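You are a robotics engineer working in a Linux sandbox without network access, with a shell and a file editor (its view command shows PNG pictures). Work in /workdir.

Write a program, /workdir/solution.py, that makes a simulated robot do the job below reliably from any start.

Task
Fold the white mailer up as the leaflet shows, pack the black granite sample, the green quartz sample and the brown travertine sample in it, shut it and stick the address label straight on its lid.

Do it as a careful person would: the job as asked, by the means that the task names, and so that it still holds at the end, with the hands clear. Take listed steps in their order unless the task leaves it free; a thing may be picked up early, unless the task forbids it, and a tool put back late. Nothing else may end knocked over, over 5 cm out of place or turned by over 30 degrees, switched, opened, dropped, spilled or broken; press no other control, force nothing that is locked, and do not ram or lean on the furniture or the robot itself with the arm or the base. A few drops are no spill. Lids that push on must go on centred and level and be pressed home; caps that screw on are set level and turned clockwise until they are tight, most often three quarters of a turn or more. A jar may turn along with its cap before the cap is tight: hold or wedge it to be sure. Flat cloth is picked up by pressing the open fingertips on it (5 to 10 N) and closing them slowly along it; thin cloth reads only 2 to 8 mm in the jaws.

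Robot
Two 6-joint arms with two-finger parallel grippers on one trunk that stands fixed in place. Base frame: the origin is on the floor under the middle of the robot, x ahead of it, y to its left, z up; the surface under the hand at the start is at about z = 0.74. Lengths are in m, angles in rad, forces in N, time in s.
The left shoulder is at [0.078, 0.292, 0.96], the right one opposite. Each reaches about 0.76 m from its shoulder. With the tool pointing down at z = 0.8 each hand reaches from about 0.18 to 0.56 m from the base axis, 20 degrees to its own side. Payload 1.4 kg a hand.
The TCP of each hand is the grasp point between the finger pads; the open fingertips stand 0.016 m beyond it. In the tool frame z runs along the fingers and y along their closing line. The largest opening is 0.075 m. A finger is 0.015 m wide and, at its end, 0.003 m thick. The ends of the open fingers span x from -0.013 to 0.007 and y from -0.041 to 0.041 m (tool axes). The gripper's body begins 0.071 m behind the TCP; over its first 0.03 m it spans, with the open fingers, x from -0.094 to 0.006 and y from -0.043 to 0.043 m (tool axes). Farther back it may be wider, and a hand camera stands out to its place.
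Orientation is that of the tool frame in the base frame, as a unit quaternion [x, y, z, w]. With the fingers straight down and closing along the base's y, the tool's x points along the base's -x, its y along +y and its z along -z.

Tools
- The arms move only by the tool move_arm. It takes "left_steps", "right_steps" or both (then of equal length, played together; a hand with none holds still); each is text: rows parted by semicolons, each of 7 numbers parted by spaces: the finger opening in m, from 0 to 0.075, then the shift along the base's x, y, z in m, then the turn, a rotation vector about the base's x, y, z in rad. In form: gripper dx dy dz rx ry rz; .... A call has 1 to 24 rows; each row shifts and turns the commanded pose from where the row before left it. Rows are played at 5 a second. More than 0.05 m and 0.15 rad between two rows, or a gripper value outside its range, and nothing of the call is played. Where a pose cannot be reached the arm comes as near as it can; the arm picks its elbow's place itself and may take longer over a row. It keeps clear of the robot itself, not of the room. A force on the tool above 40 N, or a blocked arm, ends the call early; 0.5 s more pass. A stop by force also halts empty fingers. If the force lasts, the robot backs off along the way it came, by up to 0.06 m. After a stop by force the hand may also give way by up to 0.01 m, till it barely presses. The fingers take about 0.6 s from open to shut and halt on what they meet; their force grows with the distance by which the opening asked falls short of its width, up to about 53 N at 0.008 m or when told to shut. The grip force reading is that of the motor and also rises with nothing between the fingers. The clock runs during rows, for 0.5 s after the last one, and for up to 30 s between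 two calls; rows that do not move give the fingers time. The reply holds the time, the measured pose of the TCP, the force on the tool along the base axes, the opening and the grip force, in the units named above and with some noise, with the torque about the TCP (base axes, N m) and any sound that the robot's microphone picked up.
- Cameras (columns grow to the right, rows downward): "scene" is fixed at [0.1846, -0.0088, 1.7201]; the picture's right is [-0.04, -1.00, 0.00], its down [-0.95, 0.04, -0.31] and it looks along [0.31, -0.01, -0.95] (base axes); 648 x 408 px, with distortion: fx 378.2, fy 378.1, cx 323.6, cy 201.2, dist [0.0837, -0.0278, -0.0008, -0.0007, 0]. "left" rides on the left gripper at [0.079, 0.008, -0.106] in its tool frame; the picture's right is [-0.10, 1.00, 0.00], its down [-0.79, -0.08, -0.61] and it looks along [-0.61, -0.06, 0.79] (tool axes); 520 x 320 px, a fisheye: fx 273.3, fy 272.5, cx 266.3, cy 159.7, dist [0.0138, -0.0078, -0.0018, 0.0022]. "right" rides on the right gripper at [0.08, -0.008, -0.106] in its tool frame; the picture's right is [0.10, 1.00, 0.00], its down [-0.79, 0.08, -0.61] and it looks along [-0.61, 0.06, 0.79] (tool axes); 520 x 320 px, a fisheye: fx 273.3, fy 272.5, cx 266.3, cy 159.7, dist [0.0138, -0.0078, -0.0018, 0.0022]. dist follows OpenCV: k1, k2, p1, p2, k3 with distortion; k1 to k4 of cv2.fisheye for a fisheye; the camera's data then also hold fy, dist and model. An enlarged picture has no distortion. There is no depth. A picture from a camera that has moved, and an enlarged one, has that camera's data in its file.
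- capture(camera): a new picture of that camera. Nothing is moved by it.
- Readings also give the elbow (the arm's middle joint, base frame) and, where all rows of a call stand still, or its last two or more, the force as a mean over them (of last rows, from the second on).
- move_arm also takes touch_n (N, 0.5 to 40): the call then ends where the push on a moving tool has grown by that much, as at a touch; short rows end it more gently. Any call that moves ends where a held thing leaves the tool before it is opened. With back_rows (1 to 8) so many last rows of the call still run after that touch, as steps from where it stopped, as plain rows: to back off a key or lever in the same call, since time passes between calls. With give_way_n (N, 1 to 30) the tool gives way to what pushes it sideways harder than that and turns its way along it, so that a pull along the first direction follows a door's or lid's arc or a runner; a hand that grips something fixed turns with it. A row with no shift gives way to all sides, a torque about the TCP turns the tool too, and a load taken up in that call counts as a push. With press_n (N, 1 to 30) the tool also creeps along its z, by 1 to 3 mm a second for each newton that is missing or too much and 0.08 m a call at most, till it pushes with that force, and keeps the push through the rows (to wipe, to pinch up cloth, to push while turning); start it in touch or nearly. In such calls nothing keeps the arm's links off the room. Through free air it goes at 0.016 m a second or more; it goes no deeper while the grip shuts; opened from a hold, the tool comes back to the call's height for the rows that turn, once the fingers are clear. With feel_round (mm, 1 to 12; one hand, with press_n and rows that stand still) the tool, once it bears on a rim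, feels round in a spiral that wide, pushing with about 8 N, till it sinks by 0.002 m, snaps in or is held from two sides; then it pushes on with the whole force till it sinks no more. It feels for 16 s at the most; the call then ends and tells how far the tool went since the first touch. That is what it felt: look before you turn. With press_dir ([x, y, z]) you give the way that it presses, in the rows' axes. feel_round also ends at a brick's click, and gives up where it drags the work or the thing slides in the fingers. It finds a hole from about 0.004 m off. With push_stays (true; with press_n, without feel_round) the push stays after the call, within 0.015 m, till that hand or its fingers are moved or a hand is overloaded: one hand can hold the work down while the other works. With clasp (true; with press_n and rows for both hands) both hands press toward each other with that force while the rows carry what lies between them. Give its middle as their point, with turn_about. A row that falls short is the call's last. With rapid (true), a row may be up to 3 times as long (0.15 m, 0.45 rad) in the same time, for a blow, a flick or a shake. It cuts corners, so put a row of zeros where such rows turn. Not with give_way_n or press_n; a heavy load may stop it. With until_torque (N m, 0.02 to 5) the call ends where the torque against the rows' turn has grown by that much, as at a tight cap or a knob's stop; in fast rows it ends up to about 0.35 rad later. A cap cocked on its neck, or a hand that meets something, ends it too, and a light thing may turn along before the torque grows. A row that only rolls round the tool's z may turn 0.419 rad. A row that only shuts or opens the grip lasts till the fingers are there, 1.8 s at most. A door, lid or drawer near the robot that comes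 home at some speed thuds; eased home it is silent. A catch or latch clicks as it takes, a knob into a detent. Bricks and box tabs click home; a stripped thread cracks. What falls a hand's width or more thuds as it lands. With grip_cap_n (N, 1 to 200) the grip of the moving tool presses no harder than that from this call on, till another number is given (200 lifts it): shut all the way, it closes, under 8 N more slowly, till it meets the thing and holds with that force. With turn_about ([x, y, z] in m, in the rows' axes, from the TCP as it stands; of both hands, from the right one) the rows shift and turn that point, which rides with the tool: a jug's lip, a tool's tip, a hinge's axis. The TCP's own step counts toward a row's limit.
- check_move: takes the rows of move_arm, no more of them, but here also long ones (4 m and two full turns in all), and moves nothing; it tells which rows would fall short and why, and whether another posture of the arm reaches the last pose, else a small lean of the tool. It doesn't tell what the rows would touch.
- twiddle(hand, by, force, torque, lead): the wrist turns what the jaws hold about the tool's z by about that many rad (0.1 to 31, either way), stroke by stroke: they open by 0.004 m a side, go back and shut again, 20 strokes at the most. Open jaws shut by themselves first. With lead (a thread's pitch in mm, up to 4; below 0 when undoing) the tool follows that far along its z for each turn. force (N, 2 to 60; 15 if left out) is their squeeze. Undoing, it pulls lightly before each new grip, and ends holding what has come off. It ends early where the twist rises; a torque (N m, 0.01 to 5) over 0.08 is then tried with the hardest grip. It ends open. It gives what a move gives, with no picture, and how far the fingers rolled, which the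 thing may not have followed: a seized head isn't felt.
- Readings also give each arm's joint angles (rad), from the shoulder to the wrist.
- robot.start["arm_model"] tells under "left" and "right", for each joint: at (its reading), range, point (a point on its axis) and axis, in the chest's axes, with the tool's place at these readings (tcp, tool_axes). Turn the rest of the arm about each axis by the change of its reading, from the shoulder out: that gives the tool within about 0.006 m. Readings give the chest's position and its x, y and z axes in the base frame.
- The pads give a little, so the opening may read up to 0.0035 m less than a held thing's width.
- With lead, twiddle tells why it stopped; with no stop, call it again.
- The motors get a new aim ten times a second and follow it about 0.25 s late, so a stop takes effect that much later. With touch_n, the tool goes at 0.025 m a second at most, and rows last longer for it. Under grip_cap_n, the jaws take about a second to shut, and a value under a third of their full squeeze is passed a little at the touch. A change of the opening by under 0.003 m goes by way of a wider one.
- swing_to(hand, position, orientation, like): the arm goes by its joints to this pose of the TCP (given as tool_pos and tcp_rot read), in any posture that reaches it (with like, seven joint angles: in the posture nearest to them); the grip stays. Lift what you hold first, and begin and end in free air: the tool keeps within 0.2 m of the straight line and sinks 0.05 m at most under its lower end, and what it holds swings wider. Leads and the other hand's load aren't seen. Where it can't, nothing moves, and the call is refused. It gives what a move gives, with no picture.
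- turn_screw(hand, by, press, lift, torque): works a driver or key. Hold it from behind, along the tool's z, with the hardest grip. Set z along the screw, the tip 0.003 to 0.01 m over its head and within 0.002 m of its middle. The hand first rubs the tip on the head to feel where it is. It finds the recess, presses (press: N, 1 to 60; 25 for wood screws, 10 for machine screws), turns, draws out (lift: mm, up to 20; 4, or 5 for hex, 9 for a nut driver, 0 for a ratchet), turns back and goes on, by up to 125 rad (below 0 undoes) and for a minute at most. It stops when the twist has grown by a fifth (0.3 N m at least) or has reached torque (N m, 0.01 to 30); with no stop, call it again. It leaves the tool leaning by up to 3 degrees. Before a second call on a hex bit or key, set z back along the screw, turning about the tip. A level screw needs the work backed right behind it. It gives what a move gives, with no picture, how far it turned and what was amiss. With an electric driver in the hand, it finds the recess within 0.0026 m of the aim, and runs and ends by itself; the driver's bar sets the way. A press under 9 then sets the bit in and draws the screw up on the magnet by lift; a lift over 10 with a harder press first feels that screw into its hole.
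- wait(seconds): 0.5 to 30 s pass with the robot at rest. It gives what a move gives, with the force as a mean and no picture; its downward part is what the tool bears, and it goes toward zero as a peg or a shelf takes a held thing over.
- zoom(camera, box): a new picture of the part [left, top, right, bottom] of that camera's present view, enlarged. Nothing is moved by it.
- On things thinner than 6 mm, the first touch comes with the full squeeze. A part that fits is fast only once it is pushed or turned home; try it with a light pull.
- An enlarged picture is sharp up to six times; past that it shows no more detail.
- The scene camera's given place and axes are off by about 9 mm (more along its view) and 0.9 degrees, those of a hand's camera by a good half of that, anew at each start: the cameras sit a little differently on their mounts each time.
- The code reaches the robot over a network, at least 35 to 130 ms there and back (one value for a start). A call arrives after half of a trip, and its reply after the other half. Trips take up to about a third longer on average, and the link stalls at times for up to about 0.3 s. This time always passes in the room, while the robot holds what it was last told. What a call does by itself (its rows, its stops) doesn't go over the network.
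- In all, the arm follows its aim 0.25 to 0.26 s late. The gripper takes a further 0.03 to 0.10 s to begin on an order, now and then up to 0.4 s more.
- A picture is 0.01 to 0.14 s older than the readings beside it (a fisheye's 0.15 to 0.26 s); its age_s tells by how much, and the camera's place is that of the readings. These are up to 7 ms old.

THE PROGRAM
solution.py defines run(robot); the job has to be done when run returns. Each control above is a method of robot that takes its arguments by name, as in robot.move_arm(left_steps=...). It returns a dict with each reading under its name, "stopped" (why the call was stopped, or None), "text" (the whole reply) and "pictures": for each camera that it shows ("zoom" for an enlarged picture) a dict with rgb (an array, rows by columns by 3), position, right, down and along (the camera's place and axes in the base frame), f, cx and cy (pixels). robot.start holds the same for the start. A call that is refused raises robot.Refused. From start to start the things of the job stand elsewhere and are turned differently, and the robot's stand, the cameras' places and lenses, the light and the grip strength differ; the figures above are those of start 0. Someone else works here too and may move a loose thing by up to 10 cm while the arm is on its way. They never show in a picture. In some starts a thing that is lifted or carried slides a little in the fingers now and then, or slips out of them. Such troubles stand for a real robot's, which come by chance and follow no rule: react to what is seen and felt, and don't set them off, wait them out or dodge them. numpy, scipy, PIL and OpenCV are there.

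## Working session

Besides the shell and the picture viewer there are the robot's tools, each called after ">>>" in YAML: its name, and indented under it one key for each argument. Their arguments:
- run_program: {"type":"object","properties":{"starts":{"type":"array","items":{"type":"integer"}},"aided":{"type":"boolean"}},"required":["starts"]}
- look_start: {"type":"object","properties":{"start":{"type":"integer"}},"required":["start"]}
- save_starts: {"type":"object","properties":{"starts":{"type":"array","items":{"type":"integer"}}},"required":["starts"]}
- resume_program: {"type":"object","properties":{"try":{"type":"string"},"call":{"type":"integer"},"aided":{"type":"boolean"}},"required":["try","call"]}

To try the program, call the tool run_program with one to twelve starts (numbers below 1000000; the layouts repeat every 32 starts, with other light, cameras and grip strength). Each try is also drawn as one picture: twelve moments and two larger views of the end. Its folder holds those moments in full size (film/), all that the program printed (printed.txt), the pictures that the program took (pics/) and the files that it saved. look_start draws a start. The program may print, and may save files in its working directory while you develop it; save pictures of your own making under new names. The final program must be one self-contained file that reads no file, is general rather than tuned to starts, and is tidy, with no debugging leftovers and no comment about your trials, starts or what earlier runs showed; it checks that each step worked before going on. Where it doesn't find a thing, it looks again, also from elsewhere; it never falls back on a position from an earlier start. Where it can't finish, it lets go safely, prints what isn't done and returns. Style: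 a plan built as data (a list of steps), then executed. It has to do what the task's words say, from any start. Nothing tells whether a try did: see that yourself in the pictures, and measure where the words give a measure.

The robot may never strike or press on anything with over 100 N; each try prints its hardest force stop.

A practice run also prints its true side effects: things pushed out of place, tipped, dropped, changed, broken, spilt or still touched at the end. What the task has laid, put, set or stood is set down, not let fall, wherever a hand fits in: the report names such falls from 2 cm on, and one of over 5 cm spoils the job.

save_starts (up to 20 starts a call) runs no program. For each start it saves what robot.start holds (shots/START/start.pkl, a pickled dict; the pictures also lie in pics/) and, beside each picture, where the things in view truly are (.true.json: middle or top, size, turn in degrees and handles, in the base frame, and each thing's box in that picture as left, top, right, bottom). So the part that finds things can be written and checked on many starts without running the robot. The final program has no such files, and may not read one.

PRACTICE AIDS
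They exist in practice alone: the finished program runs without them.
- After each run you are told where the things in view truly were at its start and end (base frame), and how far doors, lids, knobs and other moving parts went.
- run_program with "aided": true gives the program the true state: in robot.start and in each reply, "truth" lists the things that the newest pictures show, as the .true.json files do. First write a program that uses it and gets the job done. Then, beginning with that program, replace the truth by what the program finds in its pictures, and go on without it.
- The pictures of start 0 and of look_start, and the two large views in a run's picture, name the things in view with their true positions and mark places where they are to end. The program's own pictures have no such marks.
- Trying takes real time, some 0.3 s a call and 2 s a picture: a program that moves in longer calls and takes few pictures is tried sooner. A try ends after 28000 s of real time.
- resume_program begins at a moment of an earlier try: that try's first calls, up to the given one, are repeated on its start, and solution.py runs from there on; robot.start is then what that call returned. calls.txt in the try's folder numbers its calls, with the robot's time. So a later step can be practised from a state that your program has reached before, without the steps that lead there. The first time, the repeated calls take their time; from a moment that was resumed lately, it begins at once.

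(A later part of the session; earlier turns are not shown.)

```bash
cd /workdir/dev; for f in aid.py fast.py fit.py mon.py s025.py s027.py s030.py s032.py s034.py s042.py s044.py s051.py s055.py s056.py s059.py s064.py; do echo "#### $f"; cat $f; done
```

```text
#### aid.py
import sys; sys.path.insert(0,'/workdir/dev')
from plan import *
exec(open('/workdir/src/b_arms.py').read())
NAMES={'front wall':'front','back wall':'back','lid':'lid'}
for s_ in SIDE: NAMES.update({s_+' outer wall':s_+' outer',s_+' wall top':s_+' top',s_+' inner wall':s_+' inner',s_+' front ear':s_+' front ear',s_+' back ear':s_+' back ear',s_+' lid wing':s_+' wing'})
MID={'base':(0,0),'front':(0,-91.3),'back':(0,91.3),'lid':(0,181),'flap':(0,266)}
for s_,k_ in SIDE.items(): MID.update({s_+' outer':(k_*121,0),s_+' top':(k_*161.8,0),s_+' inner':(k_*202,0),s_+' front ear':(k_*104,-90.2),s_+' back ear':(k_*104,90.2),s_+' wing':(k_*99.3,181)})
def pname(n):
    n=n.replace('white mailer ','')
    return NAMES.get(n,'flap' if 'flap' in n else None)
class Truth:
    def __init__(s): s.M=None; s.things={}
    def __call__(s,reply):
        T={t['name']:t for t in reply.get('truth',[])}; s.things.update(T); s.seen=set()
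        m=T.get('white mailer')
        if s.M is None: s.M=Mailer(lying(*(1000*np.array(m['centre'][:2])),m['yaw']))
        A=dict(s.M.angles); obs=[]
        for n,t in T.items():
            k=pname(n)
            if k and 'now' in t: A[k]=t['now']; obs.append((k,t)); s.seen.add(k)
        M0=Mailer(np.eye(4),A); P=[];Q=[]
        def known(k): return k=='base' or (k in s.seen and known(PANELS[k][0]))
        for k,t in obs:
            if known(k): P.append(M0.point(k,*MID[k])); Q.append(np.array(t['centre'])*1000+[0,0,0.3])
        if m and 'lid' not in s.seen and False: P.append(np.zeros(3)); Q.append(np.array(m['centre'])*1000)
        if len(P)>=3:
            P=np.array(P);Q=np.array(Q); r=Rotation.align_vectors(Q-Q.mean(0),P-P.mean(0))[0].as_matrix()
            X=np.eye(4); X[:3,:3]=r; X[:3,3]=Q.mean(0)-r@P.mean(0); s.err=np.abs(apply(X,P)-Q).max()
        else: X=s.M.pose; s.err=-1
        if m and m['centre'][2]<0.7435:
            fl=[t for k,t in obs if PANELS[k][0]=='base' and 'axis' in t]; yaw=m['yaw']
            X0=lying(*(1000*np.array(m['centre'][:2])),yaw)
            if len(P)>=3:
                a_=P[:,:2]-P[:,:2].mean(0); b_=Q[:,:2]-Q[:,:2].mean(0); y2=np.degrees(np.arctan2((a_[:,0]*b_[:,1]-a_[:,1]*b_[:,0]).sum(),(a_*b_).sum()))
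                if abs(wrap(y2-yaw))<1: X0=lying(*(1000*np.array(m['centre'][:2])),y2)
            X=X0
        s.M=Mailer(X,A); return s.M
def euler(T): return Rotation.from_matrix(T[:3,:3]).as_euler('ZXY',degrees=True)
def posed(x,y,z,yaw,pitch=0,roll=0): return shift(x,y,z)@turn(UP,yaw)@turn(EX,pitch)@turn(EY,roll)
def sh(n): return ''.join(w[0] for w in n.split()).upper() if ' ' in n else n
def f1(v,n=0): return '('+' '.join('%.*f'%(n,x) for x in v)+')'
class Dev:
    def __init__(s,robot):
        sys.stdout=open('log.txt','w',buffering=1); s.a=Arms(robot); s.T=Truth(); s.r=robot
        if 'truth' in robot.start: s.T(robot.start)
    def M(s): return s.T(s.a.reply)
    def box(s,tag=''):
        M=s.M(); snd=[l for l in s.a.reply['text'].split('\n') if 'sound' in l or 'click' in l or 'thud' in l]
        print('  ',tag,'t=%.0f'%s.a.reply.get('time_s',0),f1(M.pose[:3,3]),f1(euler(M.pose)),'e%.0f'%s.T.err,' '.join('%s=%.0f%s'%(sh(k),v,'' if k in s.T.seen else '?') for k,v in sorted(M.angles.items()) if abs(v)>0.7),*snd)
    def hand(s,h,tag='',M=None):
        a=s.a; P=a.pose(h); D=P@inverse(a.aim[h])
        print(tag,h[0].upper(),f1(P[:3,3]),'d',f1(P[:3,3]-a.aim[h][:3,3]),f1(rotvec(D)),'F',f1(a.force(h)),'g%.1f'%a.opening(h))
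    def inhand(s,h,name):
        X=inverse(s.M().panel(name))@s.a.pose(h)
        print('   ',h,'in',name,f1(X[:3,3]),'z',f1(X[:3,2],2),'y',f1(X[:3,1],2))

def guarded(f):
    def run(robot):
        D=Dev(robot)
        try: f(D)
        except Trouble as e:
            print('TROUBLE',e); print(*[l[:300] for l in D.a.reply['text'].split('\n') if 'reach' in l or 'joint angles' in l],sep='\n'); D.hand(L); D.hand(R); D.box('end')
            import traceback; print(''.join(traceback.format_tb(e.__traceback__)[1:3])[-600:])
    return run
#### fast.py
import sys; sys.path.insert(0,'/workdir/dev')
from aid import *
from scipy.spatial import ConvexHull
import geo as _g
def rot(axis,a):
    x,y,z=axis; c=np.cos(np.radians(a)); s=np.sin(np.radians(a)); C=1-c
    return np.array([[c+x*x*C,x*y*C-z*s,x*z*C+y*s],[y*x*C+z*s,c+y*y*C,y*z*C-x*s],[z*x*C-y*s,z*y*C+x*s,c+z*z*C]])
def fposed(x,y,z,yaw,pitch=0,roll=0):
    T=np.eye(4); T[:3,:3]=rot((0,0,1),yaw)@rot((1,0,0),pitch)@rot((0,1,0),roll); T[:3,3]=x,y,z; return T
def finv(T):
    I=np.eye(4); I[:3,:3]=T[:3,:3].T; I[:3,3]=-I[:3,:3]@T[:3,3]; return I
PN=list(PANELS)
def chain(A):
    X={}
    for n in PN:
        p,pt,o,_=PANELS[n]
        if p is None: X[n]=np.eye(4); continue
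        a=A.get(n,0)
        if a==0: X[n]=X[p]; continue
        T=np.eye(4); T[:3,:3]=rot((o[1],-o[0],0),a); c=np.array([*pt,0.]); T[:3,3]=c-T[:3,:3]@c; X[n]=X[p]@T
    return X
def edgepts(o,step=12):
    o=np.array(o,float); P=[]
    for a,b in zip(o,np.roll(o,-1,0)):
        n=max(1,int(np.linalg.norm(b-a)/step)); P+=[a+(b-a)*i/n for i in range(n)]
    return np.c_[np.array(P),np.zeros(len(P))]
EP={n:edgepts(PANELS[n][3]) for n in PN}
AREA={};CEN={}
for n in PN:
    m=cv2.moments(np.array(PANELS[n][3],np.float32)); AREA[n]=abs(m['m00']); CEN[n]=np.array([m['m10']/m['m00'],m['m01']/m['m00'],0])
RHO=0.75/sum(AREA.values())
def planes(P):
    e=ConvexHull(P).equations; return np.unique(np.round(e,4),axis=0)
def bx(x,y,z): return np.array([[a,b,c] for a in x for b in y for c in z],float)
def finger(d0,d1):
    P=[]
    for d in (d0,d1):
        xb=np.interp(d,_g.PROF[:,0],_g.PROF[:,1]); t=np.interp(d,_g.PROF[:,0],_g.PROF[:,2]); P+=list(bx((xb,6),(0,t),(-d,)))
    return np.array(P)
_H={}
def hand(h,g):
    k=(h,round(g))
    if k in _H: return _H[k]
    s=-1 if h==R else 1; F=[finger(0,35)+[0,g/2,0],finger(35,50)+[0,g/2,0],finger(50,70)+[0,g/2,0]]; F+=[f*[1,-1,1] for f in F]
    t=np.arange(8)*np.pi/4
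    B=[bx((-94,6),(-45,45),(-96,-70)),np.array([[-44+33*np.cos(a),33*np.sin(a),z] for a in t for z in (-216,-96)]),bx((-94,-70),(-16,16),(-126,-96)),bx((-14,80),(s*8-5,s*8+5),(-140,-130)),bx((72,100),(s*8-13,s*8+13),(-144,-118))]
    def pack(parts):
        E=[planes(p) for p in parts]; n=max(len(e) for e in E)
        return np.array([np.vstack([e]+[e[:1]]*(n-len(e))) for e in E]),np.unique(np.vstack(parts),axis=0)
    _H[k]=pack(F),pack(B); return _H[k]
def sd(E,P): return (np.einsum('abk,nk->nab',E[:,:,:3],P)+E[:,:,3]).max(2).min(1)
import plan as _p
_NE=max(len(_p._ED[n][0]) for n in PN)
_N=np.array([np.vstack([_p._ED[n][0]]+[_p._ED[n][0][:1]]*(_NE-len(_p._ED[n][0]))) for n in PN]); _C=np.array([np.r_[_p._ED[n][1],[_p._ED[n][1][0]]*(_NE-len(_p._ED[n][1]))] for n in PN])
class Shape:
    def __init__(s,T,A):
        X=chain(A); s.X={n:T@X[n] for n in PN}; s.S=np.array([s.X[n] for n in PN])
        s.P=np.vstack([EP[n]@s.X[n][:3,:3].T+s.X[n][:3,3] for n in PN])
    own=np.concatenate([[i]*len(EP[n]) for i,n in enumerate(PN)])
    def dist(s,P):
        Q=np.einsum('pnk,pkj->pnj',P[None]-s.S[:,None,:3,3],s.S[:,:3,:3])
        o=(np.einsum('pnk,pek->pne',Q[:,:,:2],_N)-_C[:,None]).max(2); w=np.abs(Q[:,:,2])-1.5
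        return np.where(o>0,np.hypot(o,np.maximum(w,0)),w)
    def grip(s,n,u,v,way,flip):
        z=np.array([np.cos(np.radians(way)),np.sin(np.radians(way)),0]); G=np.eye(4); G[:3,2]=z; G[2,1]=flip; G[1,1]=0; G[:3,0]=(-flip*z[1],flip*z[0],0); G[:3,3]=u,v,0
        return s.X[n]@G
def cross(a,b): return np.array([a[1]*b[2]-a[2]*b[1],a[2]*b[0]-a[0]*b[2],a[0]*b[1]-a[1]*b[0]])
def arm(h,T):
    W=T[:3,:3]@WRIST+T[:3,3]; S0=SHOULDER[h]; az=np.arctan2(W[1]-S0[1],W[0]-60); er=np.array([np.cos(az),np.sin(az),0]); et=np.array([-er[1],er[0],0])
    z=T[:3,2]; zt=z@et; phi=np.arctan2(-z[2],z@er); l=np.cos(phi)*er-np.sin(phi)*UP; n=np.sin(phi)*er+np.cos(phi)*UP
    q6=np.arctan2(cross(n,-T[:3,0])@z,-T[:3,0]@n); P4=W-74*l; S=S0+20*er; r=(P4-S)@er; hh=P4[2]-960; D=np.hypot(r,hh); a,b=264,252.2; Dc=min(max(D,30),a+b-.01)
    q2=np.arctan2(r,hh)-np.arccos((a*a+Dc*Dc-b*b)/(2*a*Dc)); E=S+a*(np.sin(q2)*er+np.cos(q2)*UP); f=P4-E; fp=np.arctan2(-f[2],f@er)+np.arctan2(60,245)
    q=np.degrees([az,q2,fp-q2+np.pi/2,phi-fp,np.arcsin(min(1,max(-1,zt))),q6])
    m=min(118-q[1],q[1]+88,175-q[2],88-abs(q[3]),80-abs(q[4]),118-abs(q[5]),(a+b-D-8)/2,(np.hypot(*(W-S0)[:2])-110)/2)
    C=np.array([E+f*t for t in (0,.17,.34,.51,.68,.85)]+[S+(E-S)*.4,S+(E-S)*.7,P4,W+n*40,W,(P4+W)/2])
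    return q,m,C
RAD=np.array([40.]*6+[42,42,36,35,33,33])
def margins(h,T,g,S,skip=(),floor=TABLE):
    (FE,FV),(BE,BV)=hand(h,g); q,m,C=arm(h,T); Fw=FV@T[:3,:3].T+T[:3,3]; Bw=BV@T[:3,:3].T+T[:3,3]
    out={'joint':m,'floor':min(Bw[:,2].min(),(C[:,2]-RAD).min())-floor,'chest':min(chest(np.vstack([Fw,Bw])).min(),(chest(C[8:])-RAD[8:]).min())}
    if S is not None:
        Q=(S.P-T[:3,3])@T[:3,:3]; d=S.dist(np.vstack([Fw,Bw,C])); nf=len(Fw); ok=np.array([n not in skip for n in PN]); near=np.abs(Q-[0,0,-100]).max(1)<170
        d[:,-len(C):]-=RAD; body=d[:,nf:].min(); fing=d[ok,:nf].min()
        if near.any():
            body=min(body,sd(BE,Q[near]).min()); k=near&ok[S.own]
            if k.any(): fing=min(fing,sd(FE,Q[k]).min())
        out['body']=body; out['fing']=fing
    return out,(T,Fw,Bw,C,FE,BE,q)
def between(a,b):
    d=(np.linalg.norm(a[3][:,None]-b[3],axis=2)-RAD[:,None]-RAD).min()
    for x,y in((a,b),(b,a)):
        Q=(np.vstack([y[1],y[2],y[3]])-x[0][:3,3])@x[0][:3,:3]; s=np.minimum(sd(x[4],Q),sd(x[5],Q)); s[-len(RAD):]-=RAD; d=min(d,s.min())
    return d
def droop(T,A,side=L):
    """angles of the held side chain under the blank's weight"""
    A=dict(A); cs=[side+' outer',side+' top',side+' inner']
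    for it in range(2):
        X=chain(A); G={n:(T@X[n]@np.r_[CEN[n],1])[:3] for n in PN}; res={}
        for i,c in enumerate(cs):
            p,pt,o,_=PANELS[c]; P=(T@X[p]@np.r_[pt,0,1])[:3]; ax=T[:3,:3]@np.array([o[1],-o[0],0.])
            r=sum(AREA[n]*RHO*(G[n]-P) for n in PN if n not in cs[i:]); m=-cross(r,(0,0,-1))@ax
            res[c]=np.degrees(m/(560*(110 if i==0 else 102)/102))
        A.update(res)
    return A
def cma(f,x0,s0,iters=60,lam=24,seed=0):
    rng=np.random.default_rng(seed); n=len(x0); m=np.zeros(n); x0=np.array(x0,float); s0=np.array(s0,float); C=np.eye(n); sg=1.; mu=lam//2
    w=np.log(mu+.5)-np.log(np.arange(1,mu+1)); w/=w.sum(); me=1/(w**2).sum(); cs=(me+2)/(n+me+5); ds=1+cs; cc=4/(n+4); c1=2/((n+1.3)**2+me); cm=min(1-c1,2*(me-2+1/me)/((n+2)**2+me)); ps=np.zeros(n); pc=np.zeros(n); best=(f(x0),x0)
    for it in range(iters):
        D,B=np.linalg.eigh(C); D=np.sqrt(np.maximum(D,1e-12)); Z=rng.standard_normal((lam,n)); Y=(Z*D)@B.T; X=x0+(m+sg*Y)*s0; v=np.array([f(x) for x in X]); o=np.argsort(v)[:mu]
        if v[o[0]]<best[0]: best=(v[o[0]],X[o[0]])
        y=w@Y[o]; m=m+sg*y; ps=(1-cs)*ps+np.sqrt(cs*(2-cs)*me)*(B@(w@Z[o])); pc=(1-cc)*pc+np.sqrt(cc*(2-cc)*me)*y
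        C=(1-c1-cm)*C+c1*np.outer(pc,pc)+cm*(Y[o].T*w)@Y[o]; sg*=np.exp(cs/ds*(np.linalg.norm(ps)/np.sqrt(n)-1))
    return best
#### fit.py
import sys; sys.path.insert(0,'/workdir/dev')
from s034 import *
def ftool(h,at,out,fwd,spin):
    z=-np.array([np.tan(np.radians(out)),np.tan(np.radians(fwd)),1]); z/=np.linalg.norm(z); a=np.radians(spin-90); y=cross(z,(np.cos(a),np.sin(a),0)); y/=np.linalg.norm(y)
    T=np.eye(4); T[:3,0]=cross(y,z); T[:3,1]=y; T[:3,2]=z; T[:3,3]=at
    if h==L: T[0]*=-1; T[:,1]*=-1
    return T
def fit(h,B,states,keys,x0,other=None,g=0,iters=40,fw=4,pen=None,skip=(),show=True,s0=15):
    """states: list of (t, angles, tip (mirrored coords)); keys: t of keyframes"""
    S=[Shape(B,A) for _,A,_ in states]; O=None if other is None else margins(OTHER[h],other[0],other[1],None)[1]
    def ev(x):
        x=np.reshape(x,(-1,3)); res=[]
        for (t,A,tip),s in zip(states,S):
            p=[np.interp(t,keys,c) for c in x.T]; m,b=margins(h,B@ftool(h,tip,*p),g,s,skip); m['fing']*=fw
            if O is not None: m['other']=between(b,O)
            res.append(m)
        return res
    def f(x):
        v=np.array([list(m.values()) for m in ev(x)]); d=np.diff(np.reshape(x,(-1,3)),axis=0)
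        return np.log(np.exp(-np.clip(v,-100,100)/5).sum())*5+0.0005*(d**2).sum()+(pen(np.reshape(x,(-1,3))) if pen else 0)
    v,x=cma(f,np.ravel(x0),[s0]*np.size(x0),iters,16); print('score %.1f'%-v,np.round(x.reshape(-1,3)).astype(int).tolist())
    if show:
        for (t,_,_),m in zip(states,ev(x)): print('  ',t,' '.join('%s %.0f'%kv for kv in m.items()))
    return x.reshape(-1,3)
#### mon.py
from fast import *
def monitor(D,limit=2):
    a=D.a; orig=a.move; D.skip={L:(),R:()}; D.watch=True
    def move(paths,gaps=None,step=30,**o):
        if D.watch and D.T.M is not None:
            M=D.T.M; S=Shape(M.pose,M.angles); worst={}
            for h,poses in paths.items():
                G=np.broadcast_to((gaps or {}).get(h,a.gap[h]),len(poses)); P=[a.aim[h]]+list(poses); O=margins(OTHER[h],a.aim[OTHER[h]],a.gap[OTHER[h]],None)[1]
                for A,B,g in zip(P,P[1:],G):
                    n=max(1,int(np.linalg.norm((B-A)[:3,3])/20))
                    for t in np.arange(1,n+1)/n:
                        T=np.eye(4); T[:3,:3]=Rotation.from_rotvec(np.radians(rotvec(B@inverse(A)))*t).as_matrix()@A[:3,:3]; T[:3,3]=A[:3,3]+(B-A)[:3,3]*t
                        m,b=margins(h,T,g,S,('base',)+tuple(D.skip[h]))
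                        if len(paths)==1: m['other']=between(b,O)
                        for k,v in m.items():
                            if v<worst.get((h,k),(limit if k!='other' else 10,))[0]:
                                w=''
                                if k in('body','fing'):
                                    Q=(S.P-T[:3,3])@T[:3,:3]; E=b[4] if k=='fing' else b[5]; d=S.dist(b[1] if k=='fing' else b[2]).min(1); e=sd(E,Q)
                                    d=np.minimum(d,[e[S.own==i].min() for i in range(len(PN))]); d[[i for i,n_ in enumerate(PN) if k=='fing' and n_ in ('base',)+tuple(D.skip[h])]]=99; w=sh(PN[int(d.argmin())])
                                worst[(h,k)]=(v,w)
            if worst:
                f=sys._getframe(1)
                while f.f_code.co_filename=='<string>' or f.f_code.co_name=='move': f=f.f_back
                print('      ! %s:%d'%(f.f_code.co_name,f.f_lineno),' '.join('%s %s %.0f %s'%(h[0].upper(),k,v,w) for (h,k),(v,w) in worst.items()))
        r=orig(paths,gaps,step,**o)
        if 'truth' in a.reply: D.M()
        return r
    a.move=move
#### s025.py
import sys; sys.path.insert(0,'/workdir/dev')
from aid import *
def down(x,y,z): return frame((x,y,z),-UP,EY)
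def first(D,M):
    a=D.a
    a.swing({L:down(300,330,930),R:down(330,-230,930)},{R:0})
    H=M.pose@frame((35,0,1.5),(-0.35,0,-1),-EX)
    a.swing({R:shift(0,0,50)@H}); a.go(R,shift(0,0,15)@H); a.go(R,shift(0,0,-15)@H,touch_n=7); a.press(R,20); D.hand(R,'hold')
    g=60
    def P(s,h,lean,skew,yaw,cx=-6):
        return M.pose@shift(-237.3+s,0,h-1.5)@turn(EY,-lean)@turn(UP,-yaw)@turn(EX,skew)@frame((0,0,0),-UP,EX*-1)@shift(-cx,-g/2,0)
    print(P(0,0,0,0,0))
< truncated lines 248-415 >
...off@P(x) for x in angs],step=12); D.box(n+str(angs))
    D.r.wait(seconds=wait)
    a.go(h,*[off@P(x) for x in (115,90,65,50)],step=15); a.go(h,shift(0,0,30)@off@P(45,-12)@shift(0,0,-70)); D.box('rest')
#### s044.py
import sys; sys.path.insert(0,'/workdir/dev')
from s042 import *
def hover(D,h,T,up=25,gap=None,high=100):
    a=D.a; a.swing({h:shift(0,0,high)@T},None if gap is None else {h:gap}); U=shift(0,0,up)@T; a.go(h,U); a.settle({h:U}); return shift((a.aim[h]-U)[:3,3])
def backup(D,h,w0):
    a=D.a; M=D.M()
    def G(th,e=86): return M.pose@tool(h,Mailer(np.eye(4),{'back':th,'right back ear':e}).point('right back ear',108,95,0),0,max(-44,-44+(92-th)*0.8),0)
    off=hover(D,h,G(w0),55,22); a.go(h,off@G(w0),step=12); a.jaws(h,0,grip_cap_n=30); D.box('gripped ear')
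    for th in (w0+12,85,95,103):
        a.go(h,off@G(th,89),step=6); D.box('th %d'%th); D.hand(h)
def straddle(D,h):
    a=D.a; M=D.M(); H=M.pose@tool(h,(85,-3,1.5),0,-29,0)
    off=hover(D,h,H,80,34,130); a.go(h,off@shift(0,0,15)@H,step=15); D.box('around'); a.go(h,off@shift(0,0,-20)@H,touch_n=7); a.press(h,16); D.box('straddle'); D.hand(h)
def clamp(D,h,force=10):
    a=D.a; M=D.M(); H=M.pose@tool(h,(80.5,-3,1.5),0,-29,0)
    a.go(h,shift(0,0,12)@a.aim[h]); a.unload(h); a.go(h,shift(0,0,6)@H); a.settle({h:shift(0,0,5)@H}); a.jaws(h,0,grip_cap_n=force); a.jaws(h,0); D.box('shut'); a.go(h,shift(0,0,-25)@a.aim[h],touch_n=7); a.press(h,18); D.box('clamped'); D.hand(h); print(a.reply[h+'_gripper_force'])
def frontup(D,h,w0):
    a=D.a; M=D.M()
    def P(ang,w=-5): return M.pose@tool(h,Mailer(np.eye(4),{'front':ang}).point('front',25,-116,w),40,-35,60)
    off=hover(D,h,P(w0,-20),25,0,70); a.go(h,off@P(w0,-20))
    for x in (85,92,100):
        a.go(h,off@P(x),step=6); D.box('front %d'%x); D.hand(h)
    a.go(h,off@P(70,-15)); a.go(h,shift(0,0,70)@a.aim[h]); D.box('front left')
def roll(D,h,v=-5):
    a=D.a; M=D.M()
    def Q(u,hh,lean,g=75): return M.pose@sided(h,tool(R,(u,v,hh),lean,-25,0)@shift(0,-g/2,0))
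    S=Q(190,92,30); a.swing({h:S@shift(0,-30,-70)},{h:75}); a.go(h,S@shift(0,-30,0),S); a.settle({h:S}); off=shift((a.aim[h]-S)[:3,3]); D.box('outside')
    for x in ((125,122,25),(88,132,20),(55,125,20),(33,106,20),(22,80,20)):
        a.go(h,off@Q(*x),step=12); D.box(str(x))
    for th,lean,g in ((200,12,75),(220,5,58),(235,0,44),(248,0,32),(258,0,22)):
        u,hh=80+57*np.cos(np.radians(th))-2,79+57*np.sin(np.radians(th))
        a.go(h,off@Q(u,hh,lean,g),gap=g,step=8,grip_cap_n=25); D.box('th %d'%th)
    for g in (14,10,5):
        a.go(h,*[off@Q(80-g/2,23,0,g)]*3,gap=g,step=8); D.box('g %d'%g); D.hand(h)
    a.go(h,*[off@Q(65,23,0,30)]*3,gap=30); D.box('open'); a.go(h,shift(0,0,100)@a.aim[h]); D.box('done'); D.r.capture(camera=h)
#### s051.py
import sys; sys.path.insert(0,'/workdir/dev')
from s047 import *
from mon import monitor
def backup(D,h,w0,e0=78):
    a=D.a; M=D.M()
    def G(th,e=94,spin=0): return M.pose@tool(h,Mailer(np.eye(4),{'back':th,'right back ear':e}).point('right back ear',106,101,0),0,max(-50,-50+(92-th)*0.9),spin)
    off=hover(D,h,G(w0,(e0+90)/2),50,32); a.go(h,off@G(w0,(e0+90)/2),step=12); a.go(h,*[off@G(w0,94)]*4,gap=0,grip_cap_n=200); D.box('gripped ear'); D.hand(h)
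    for th in (w0+12,85,92,97):
        a.go(h,off@G(th),step=6); D.box('th %d'%th); D.hand(h)
def brace(D,h,w0,t=45,pa=12):
    a=D.a; M=D.M()
    def G(th,dz=0,u=83):
        p=Mailer(np.eye(4),{'front':th,'right front ear':90}).point('right front ear',80+pa,-125.5,0); p[0]=u
        return M.pose@shift(0,0,dz)@tool(h,p,0,-t,0)@shift(-6,0,84)
    off=hover(D,h,G(w0,0,86),65,36,120); a.go(h,off@G(w0,15,86),step=15); D.box('around'); D.hand(h)
    a.go(h,off@G(w0,-20,86),touch_n=7); D.box('landed'); D.hand(h); print('  landed at',f1((a.pose(h)-G(w0,0,86))[:3,3]))
    S=a.aim[h]@inverse(G(w0,0,86))
    for th in (w0+10,88,93):
        a.go(h,S@G(th,0,83),step=4,press_n=10,press_dir=[0,0,-1]); D.box('drag %d'%th); D.hand(h); print('   ',f1((inverse(D.M().pose)@a.pose(h))[:3,3]))
    a.press(h,14); D.box('pressing'); D.hand(h)
def shut(D,h):
    a=D.a; a.jaws(h,0); D.box('shut'); a.press(h,16); D.box('braced'); D.hand(h)
def seat(D,h,off):
    a=D.a; M=D.M()
    def Q(hh,t=25,v=-5): return off@M.pose@tool(h,(80,v,hh),0,-t,0)
    for g in (16,12,10,7):
        a.go(h,*[Q(23)@shift(0,0,0)]*3,gap=g); D.box('g %d'%g); D.hand(h)
#### s055.py
import sys; sys.path.insert(0,'/workdir/dev')
from s051 import *
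def seat(D,h,off):
    a=D.a; M=D.M()
    def Q(hh,t=32,v=6): return off@M.pose@tool(h,(80,v,hh),0,-t,0)
    a.go(h,*[Q(25,25,-5)]*2,gap=14,grip_cap_n=200); a.go(h,*[Q(25,25,-5)]*4,gap=0); D.box('squeezed'); D.hand(h)
    a.go(h,Q(25),Q(25),gap=11,step=8); D.box('guide'); a.go(h,Q(-5),touch_n=7); D.box('touch'); D.hand(h)
    a.press(h,18); D.box('pressed'); D.hand(h)
#### s056.py
import sys; sys.path.insert(0,'/workdir/dev')
from s055 import *
def saloon(D,h,peak=160,wait=6):
    a=D.a; M=D.M()
    def P(al,r=40):
        b=np.radians(al-90); return M.pose@tool(h,(80-r*np.sin(b)+7*np.cos(b),0,42),42,-10,90), min(75,2*(54-r*np.cos(b)-6*np.sin(b)))
    S,g=P(50); off=hover(D,h,S,45,28,90); a.go(h,off@S); D.box('at ears')
    for al in ((70,90,105),(120,135),(150,),(peak,)):
        T,G=zip(*[P(x) for x in al]); a.go(h,*[off@t for t in T],gap=[max(28,g) for g in G],step=8); D.box('saloon %s'%(al,)); D.hand(h)
    D.r.wait(seconds=wait)
    T,G=zip(*[P(x) for x in (150,135,120,105,90,70)]); a.go(h,*[off@t for t in T],gap=[max(28,g) for g in G],step=8); a.go(h,shift(0,0,60)@a.aim[h]); D.box('ears rest')
def raise_side(D,h,top=102):
    a=D.a; M=D.M(); g=60
    def P(s,hh,lean,skew,yaw,cx=-6):
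        return M.pose@sided(h,mir(shift(-237.3+s,0,hh-1.5)@turn(EY,-lean)@turn(UP,-yaw)@turn(EX,skew)@frame((0,0,0),-UP,-EX)@shift(-cx,-g/2,0)))
    a.swing({h:P(-14,110,12,-4,10)},{h:g}); a.go(h,P(-14,15,12,-4,10)); a.settle({h:P(-14,15,12,-4,10)}); o=(a.aim[h]-P(-14,15,12,-4,10))[:3,3]; a.go(h,shift(0,0,-30)@a.aim[h],touch_n=6)
    z0=(a.pose(h)-P(-14,0,12,-4,10))[2,3]; S=shift(o[0],o[1],z0); print('z0',z0,o)
    a.go(h,*[S@P(*x) for x in [(20,-1,12,-4,10),(23,30,12,-4,10)]],step=6); D.box('lift')
    a.go(h,*[S@P(*x) for x in [(23,30,12,30,10),(23,30,12,30,-10),(23,30,25,0,-10,6),(23,30,45,0,0,6),(35,35,50,0,0,6)]],step=14); D.box('walk')
    def Q(phi,lean,r=118): return M.pose@sided(h,tool(R,(83+r*np.cos(np.radians(phi))+3,0,r*np.sin(np.radians(phi))),lean,-min(25,phi/3),0)@shift(0,g/2,0))
    for phi,lean in ((30,50),(45,45),(60,40),(75,30),(90,20),(102,10)):
        if phi<=top: a.go(h,Q(phi,lean),step=15); D.box('phi %d'%phi)
    D.r.wait(seconds=4); a.go(h,Q(80,25),Q(60,40),Q(45,45),step=15); a.go(h,a.aim[h]@shift(0,0,-60)); D.box('raised')
def loose(D,h,v=-5):
    a=D.a; M=D.M()
    def Q(u,hh,lean,g=75,o=0): return M.pose@sided(h,tool(R,(u,v,hh),lean,-25,0)@shift(0,-g/2-o,0))
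    S=Q(200,85,30,75,30); a.swing({h:S@shift(0,0,-70)},{h:75}); a.go(h,S); a.settle({h:S}); off=shift((a.aim[h]-S)[:3,3]); a.go(h,off@Q(200,85,30)); D.box('outside'); D.hand(h)
    for x in ((125,122,25),(88,132,20),(55,125,20),(33,106,20),(22,80,20)):
        a.go(h,off@Q(*x),step=12); D.box(str(x))
    for th,lean,g in ((200,12,75),(220,5,58),(235,0,44),(248,0,32),(254,0,24)):
        u,hh=80+57*np.cos(np.radians(th))-2,79+57*np.sin(np.radians(th))
        a.go(h,off@Q(u,hh,lean,g),gap=g,step=8,grip_cap_n=25); D.box('th %d'%th)
    D.hand(h); return off
#### s059.py
import sys; sys.path.insert(0,'/workdir/dev')
from s056 import *
STONES=('black granite sample','green quartz sample','brown travertine sample')
def stone(D,k,lean=30):
    a=D.a; M=D.M()
    def grasp():
        t=D.T.things[STONES[k]]; c=1000*np.array(t['centre'])
        def G(yaw): return shift(c[0],c[1],TABLE)@turn(UP,yaw)@tool(L,(0,-3,0),0,-lean,0)
        return max((G(t['yaw']),G(t['yaw']+180)),key=lambda T:min(joints_for(L,T)[1],joints_for(L,shift(0,0,120)@T)[1]))
    T=grasp(); off=hover(D,L,T,40,68,120); D.M(); T=grasp(); print('off',f1(off[:3,3]),f1(T[:3,3])); a.go(L,off@shift(0,0,40)@T,off@shift(0,0,22)@T)
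    a.go(L,off@shift(0,0,-20)@T,touch_n=6); print('table at',f1((a.pose(L)-T)[:3,3])); a.go(L,shift(0,0,2)@a.aim[L]); a.jaws(L,0,grip_cap_n=200); D.hand(L,'grip')
    a.carrying=True; a.go(L,shift(0,0,120)@a.aim[L]); D.hand(L,'up')
    P=M.pose@tool(L,(0,-1,1.5+16*k+5),0,-lean,0); U=shift(0,-0,110-16*k)@P@shift(0,0,-20); V=shift(-40,200,30)@U; a.swing({L:V}); a.go(L,U); a.settle({L:U}); off=shift((a.aim[L]-U)[:3,3])
    a.go(L,off@shift(0,0,60-16*k)@P,off@shift(0,0,15)@P); a.go(L,off@shift(0,0,-20)@P,touch_n=6); print('set at',f1((a.pose(L)-P)[:3,3])); a.carrying=False; a.jaws(L,56); a.go(L,shift(0,0,60-16*k)@P,U,V); D.box('stone')
    t=D.T.things[STONES[k]]; print(f1(apply(inverse(M.pose),1000*np.array(t['centre']))),t['yaw'],t.get('tilt'))
def WG(M,h,r=45,s=68,psi=50):
    k=SIDE[h]; return M.grip(h+' wing',k*(72.3+r),128.5+s,(180+psi) if h==R else -psi,k)
def wings(D,la=38):
    a=D.a; M=D.M()
    def W(th,lid,dz=0): m=M.bent({'left wing':th,'right wing':th,'lid':lid}); return {h:shift(0,0,dz)@WG(m,h) for h in SIDE}
    S=W(0,0); a.swing({h:S[h]@shift(0,0,-70) for h in SIDE},{L:36,R:36}); a.settle({h:S[h]@shift(0,0,-70) for h in SIDE}); off={h:shift((a.aim[h]-S[h]@shift(0,0,-70))[:3,3]) for h in SIDE}
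    def go(*xs,gap=None,step=12): Ws=[W(*x) for x in xs]; a.move({h:[off[h]@w[h] for w in Ws] for h in SIDE},None if gap is None else {L:gap,R:gap},step); D.box(str(xs[-1])); D.hand(L); D.hand(R)
    go((0,0)); go((0,0),(0,0),(0,0),gap=0); D.inhand(L,'left wing'); D.inhand(R,'right wing')
    go((15,0),(30,0),(45,0)); go((60,0),(75,0),(93,0)); go((93,6,-2),(93,12,-3)); go((93,20,-3),(93,28,-3)); go((91,la,-3))
#### s064.py
import sys; sys.path.insert(0,'/workdir/dev')
from s059 import *
BOXED={'front':85,'back':88,'right front ear':90,'right back ear':90,'left front ear':90,'left back ear':90,'right outer':90,'right top':88,'right inner':92,'left outer':90,'left top':93,'left inner':86}
PSI={L:35,R:54}
def wings(D,la=30):
    a=D.a; M=D.M()
    def W(th,lid,dz=0): m=M.bent({'left wing':th,'right wing':th,'lid':lid}); return {h:shift(0,0,dz)@WG(m,h,47,69,PSI[h]) for h in SIDE}
    S=W(0,0); a.swing({h:S[h]@shift(0,0,-70) for h in SIDE},{L:36,R:36}); a.settle({h:S[h]@shift(0,0,-70) for h in SIDE}); off={h:shift((a.aim[h]-S[h]@shift(0,0,-70))[:3,3]) for h in SIDE}
    def go(*xs,gap=None,step=12): Ws=[W(*x) for x in xs]; a.move({h:[off[h]@w[h] for w in Ws] for h in SIDE},None if gap is None else {L:gap,R:gap},step); D.box(str(xs[-1])); D.hand(L); D.hand(R)
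    go((0,0)); go((0,0),(0,0),(0,0),gap=0)
    go((15,0,-2),(30,0,-4),(45,0,-4),(60,0,-4),(75,0,-4),(94,0,-4)); go((94,6,-4),(94,12,-4)); go((94,20,-4)); go((92,la,-4))
def twist(D,la=28,peak=62):
    a=D.a; M=D.M()
    def G(f): return M.bent({'lid':la,'flap':f}).grip('flap',38,233+25,270,1)
    a.jaws(R,24); a.go(R,a.aim[R]@shift(0,0,-50)); a.go(R,shift(-30,-40,30)@a.aim[R]); D.box('R off')
    S=G(0)@shift(0,0,-70); a.swing({R:S},{R:40}); a.settle({R:S}); off=shift((a.aim[R]-S)[:3,3]); a.go(R,off@G(0)); a.jaws(R,0); D.box('flap gripped'); D.inhand(R,'flap')
    a.jaws(L,24); a.go(L,a.aim[L]@shift(0,0,-50)); a.go(L,shift(0,120,30)@a.aim[L]); D.box('L off')
    for fs in ((10,20,30),(40,50,peak)):
        a.go(R,*[shift(0,0,-3)@off@G(f) for f in fs],step=12); D.box('twist'); D.hand(R)
    D.r.wait(seconds=5); a.go(R,*[off@G(f) for f in (50,40,30)],step=12); a.jaws(R,30); a.go(R,a.aim[R]@shift(0,0,-70)); D.box('twisted')
def tuck(D):
    a=D.a; M=D.M()
    def F(la,f,r,tilt,w=5): return M.pose@tool(R,Mailer(np.eye(4),{**M.angles,'lid':la,'flap':f}).point('flap',28,233+r,-w),15,-tilt,0)
    def T(la,w=5): return M.pose@tool(L,Mailer(np.eye(4),{**M.angles,'lid':la}).point('lid',35,128.5+80,-w),40,-10,0)
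    S=F(33,30,45,15,25); a.go(R,shift(0,0,60)@a.aim[R]); a.swing({R:S},{R:0}); a.settle({R:S}); off=shift((a.aim[R]-S)[:3,3]); D.box('over flap')
    for x in ((38,40,50,15),(38,55,54,22),(38,72,54,30),(39,90,54,40),(40,105,54,48),(42,118,54,55)):
        a.go(R,off@F(*x),step=8); D.box(str(x))
    D.hand(R); S=T(30,25); a.swing({L:shift(0,0,50)@S},{L:0}); a.go(L,S); a.settle({L:S}); ol=shift((a.aim[L]-S)[:3,3]); D.box('over lid')
    for x in ((45,120,52,55),(52,118,45,55),(58,114,36,55),(64,110,27,55)):
        a.move({R:[off@F(*x)],L:[ol@T(x[0])]},step=6); D.box(str(x))
    a.go(R,a.aim[R]@shift(0,0,-60)); D.box('R out')
    a.go(L,ol@T(72),ol@T(80),ol@T(86),step=8); D.box('86'); D.hand(L); a.go(L,ol@T(100),touch_n=9); D.box('touch'); D.hand(L); a.press(L,14); D.box('pressed'); D.r.wait(seconds=8)
    a.go(L,shift(0,0,60)@a.aim[L],step=6); D.box('off'); D.r.wait(seconds=5); D.box('later')
def twist2(D,la=28,peak=62):
    a=D.a; M=D.M(); off=shift((a.aim[R]-M.bent({'lid':la,'flap':0}).grip('flap',38,233+25,270,1))[:3,3]); print(f1(off[:3,3]))
    def G(f,la=la): return M.bent({'lid':la,'flap':f}).grip('flap',38,233+25,270,1)
    a.go(R,*[shift(0,0,-3)@off@G(0,l) for l in (36,44,52,60,66)],step=12); D.box('over-closed'); D.hand(R); D.r.wait(seconds=5)
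    a.go(R,*[shift(0,0,-3)@off@G(f,l) for f,l in ((8,58),(17,50),(26,42),(36,34),(48,la),(peak,la))],step=12); D.box('twist'); D.hand(R)
    D.r.wait(seconds=5); a.go(R,*[off@G(f,l) for f,l in ((48,32),(34,38))],step=12); a.jaws(R,30); a.go(R,a.aim[R]@shift(0,0,-60)); D.box('twisted')
def twist2(D,la=28,peak=62):
    a=D.a; M=D.M(); off=shift((a.aim[R]-M.bent({'lid':la,'flap':0}).grip('flap',38,233+25,270,1))[:3,3]); print(f1(off[:3,3]))
    def G(f,la=la): return M.bent({'lid':la,'flap':f}).grip('flap',38,233+25,270,1)
    a.go(R,*[shift(0,0,-3)@off@G(f) for f in (10,20,30,40,50,peak)],step=12); D.box('twist'); D.hand(R); D.r.wait(seconds=5)
    a.go(R,*[shift(0,0,-3)@off@G(f,l) for f,l in ((53,35),(44,42),(36,49))],step=12); D.box('closer'); D.hand(R)
    D.r.wait(seconds=4); a.go(R,off@G(36,45)); a.jaws(R,40); D.box('open'); a.go(R,a.aim[R]@shift(0,0,-55)); D.box('twisted')
def tuck(D):
    a=D.a; M=D.M()
    def F(v,h,tilt): return M.pose@tool(R,(28,v,h-1.5),12,-tilt,0)
    def T(la,w=5): return M.pose@tool(L,Mailer(np.eye(4),{**M.angles,'lid':la}).point('lid',35,128.5+80,-w),40,-10,0)
    S=F(-120,185,0); a.swing({R:shift(-20,0,0)@S},{R:0}); a.go(R,S); a.settle({R:S}); off=shift((a.aim[R]-S)[:3,3]); D.box('over flap')
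    for x in ((-118,150,0),(-114,125,3),(-104,105,8),(-88,94,18),(-70,91,28),(-54,90,36),(-40,90,40)):
        a.go(R,off@F(*x),step=8); D.box(str(x))
    D.hand(R); S=T(34,25); a.swing({L:shift(0,0,30)@S},{L:0}); a.go(L,S); a.settle({L:S}); ol=shift((a.aim[L]-S)[:3,3]); D.box('over lid')
    for x in (45,52,58,65):
        a.go(L,ol@T(x),step=6); D.box(str(x))
    a.go(R,a.aim[R]@shift(0,0,-60)); D.box('R out')
    a.go(L,ol@T(72),ol@T(80),ol@T(86),step=8); D.box('86'); D.hand(L); a.go(L,ol@T(100),touch_n=9); D.box('touch'); D.hand(L); a.press(L,14); D.box('pressed'); D.r.wait(seconds=8)
    a.go(L,shift(0,0,60)@a.aim[L],step=6); D.box('off'); D.r.wait(seconds=5); D.box('later')
```

```bash
cd /workdir; cat solution.py; cat lg.sh; ls runs | tail -5; cat dev/lib0.py | head -70
```

```text
import sys; sys.path.insert(0,'/workdir/dev')
from s064 import *
@guarded
def run(D):
    a=D.a; D.T.M=M=Mailer(posed(426,-69,741.5,-95),{**BOXED,'lid':29,'left wing':87,'right wing':87}); a.gap[L]=24; a.gap[R]=0; monitor(D)
    D.skip={h:(h+' wing','flap') for h in SIDE}
    twist2(D); D.r.capture(camera='scene'); D.skip[L]=('lid',); tuck(D); a.swing({L:down(300,300,950),R:down(300,-330,950)}); D.r.capture(camera='scene')
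#!/bin/bash
# prints the newest log, leaving out the angles named as arguments
R=$(ls -d /workdir/runs/* | tail -1); P='s/ e[01] / /'
for k in "$@"; do P="$P; s/ $k=-\?[0-9]*?\?//"; done
sed "$P" $R/log.txt | cut -c1-220; echo $R; date
062_start12
063_start12
064_start12
065_start12
066_start12
import numpy as np, json, pickle, os, time, cv2
from scipy.spatial.transform import Rotation as Rot
np.set_printoptions(precision=4,suppress=True,linewidth=200)
def unit(v):
    v=np.array(v,float); return v/np.linalg.norm(v)
def frame(z,y):
    z=unit(z); y=np.array(y,float); y=unit(y-z*(y@z)); return np.column_stack([np.cross(y,z),y,z])
def rv(R): return Rot.from_matrix(R).as_rotvec()
def rm(v): return Rot.from_rotvec(v).as_matrix()
DOWN=frame([0,0,-1],[0,1,0])
class Bot:
    def __init__(s,robot):
        s.r=robot; s.last=robot.start; s.cmd={}; s.g={}
        for h in ('left','right'):
            s.cmd[h]=s.pose(h); s.g[h]=min(0.075,max(0,s.last[h+'_opening']))
    def pose(s,h): return np.array(s.last[h+'_tool_pos']),Rot.from_quat(s.last[h+'_tcp_rot']).as_matrix()
    def force(s,h): return np.array(s.last[h+'_wrist_force'])
    def path(s,paths,step=0.03,rstep=0.13,**kw):
        """paths: {hand:[(p,R,g),...]} equal length"""
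        rows={h:[] for h in paths}; n=len(next(iter(paths.values())))
        cur={h:(s.cmd[h][0],s.cmd[h][1],s.g[h]) for h in paths}
        for i in range(n):
            k=1
            seg={}
            for h in paths:
                p,R,g=paths[h][i]
                p=cur[h][0] if p is None else np.array(p,float); R=cur[h][1] if R is None else R; g=cur[h][2] if g is None else g
                d=p-cur[h][0]; w=rv(R@cur[h][1].T); seg[h]=(d,w,g); cur[h]=(p,R,g)
                k=max(k,int(np.ceil(np.linalg.norm(d)/step-1e-6)),int(np.ceil(np.linalg.norm(w)/rstep-1e-6)))
            for h in paths:
                d,w,g=seg[h]; rows[h]+=['%.5f %.6f %.6f %.6f %.6f %.6f %.6f'%(g,*(d/k),*(w/k))]*k
        N=len(next(iter(rows.values())))
        for a in range(0,N,24):
            s.last=s.r.move_arm(**{h+'_steps':';'.join(rows[h][a:a+24]) for h in paths},**kw)
            if s.last['stopped']:
                print('STOP',s.last['stopped'][:70])
                for h in paths: s.cmd[h]=s.pose(h); s.g[h]=cur[h][2]
                return s.last
            if 'out of reach' in s.last['text']:
                s.extra(); raise RuntimeError('reach')
        for h in paths: s.cmd[h]=cur[h][:2]; s.g[h]=cur[h][2]
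        with open('rec.pkl','ab') as f:
            for h in paths: pickle.dump((h,s.cmd[h],s.pose(h),s.last[h+'_joint angles'],s.last[h+'_wrist_force'],s.last[h+'_torque']),f)
        return s.last
    def go(s,h,p=None,R=None,g=None,**kw): return s.path({h:[(p,R,g)]},**kw)
    def rel(s,h,d,g=None,**kw): return s.go(h,s.cmd[h][0]+np.array(d),None,g,**kw)
    def show(s,h,tag=''):
        p,R=s.pose(h); c=s.cmd[h]
        f=lambda v,n=1:'('+' '.join('%.*f'%(n,x) for x in v)+')'
        print(tag,h[0].upper(),'p',f(p*1000),'e',f((p-c[0])*1000),'r%.1f'%np.degrees(np.linalg.norm(rv(R@c[1].T))),'F',f(s.force(h),0),'g%.1f'%(s.last[h+'_opening']*1000),flush=True)
    def extra(s):
        for l in s.last['text'].split('\n'):
            if not any(l.startswith(a) for a in ('time_s','left_','right_','chest','left joints','right joints','truth')): print('   |',l[:400])
def project(c,P):
    P=np.atleast_2d(P)-c['position']; X=np.stack([P@c['right'],P@c['down'],P@c['along']],-1)
    x=X[:,0]/X[:,2]; y=X[:,1]/X[:,2]; m=c.get('model')
    if m=='radial':
        k1,k2,p1,p2,k3=c['dist']; r2=x*x+y*y; a=1+k1*r2+k2*r2**2+k3*r2**3
        x,y=x*a+2*p1*x*y+p2*(r2+2*x*x),y*a+p1*(r2+2*y*y)+2*p2*x*y
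    elif m=='fisheye':
        r=np.hypot(X[:,0],X[:,1])+1e-12; t=np.arctan2(r,X[:,2]); k=c['dist']; td=t*(1+k[0]*t**2+k[1]*t**4+k[2]*t**6+k[3]*t**8)
        x,y=X[:,0]/r*td,X[:,1]/r*td
    return np.stack([c['cx']+c['f']*x,c['cy']+c.get('fy',c['f'])*y],-1)
def zoom_at(robot,cam,P,half):
    u=project(cam,P)[0]; d=np.linalg.norm(np.array(P)-cam['position']); w=cam['f']*half/d; h=w*0.63
    b=[int(max(0,u[0]-w)),int(max(0,u[1]-h)),int(min(648,u[0]+w)),int(min(408,u[1]+h))]
    return robot.zoom(camera='scene',box=b)
```

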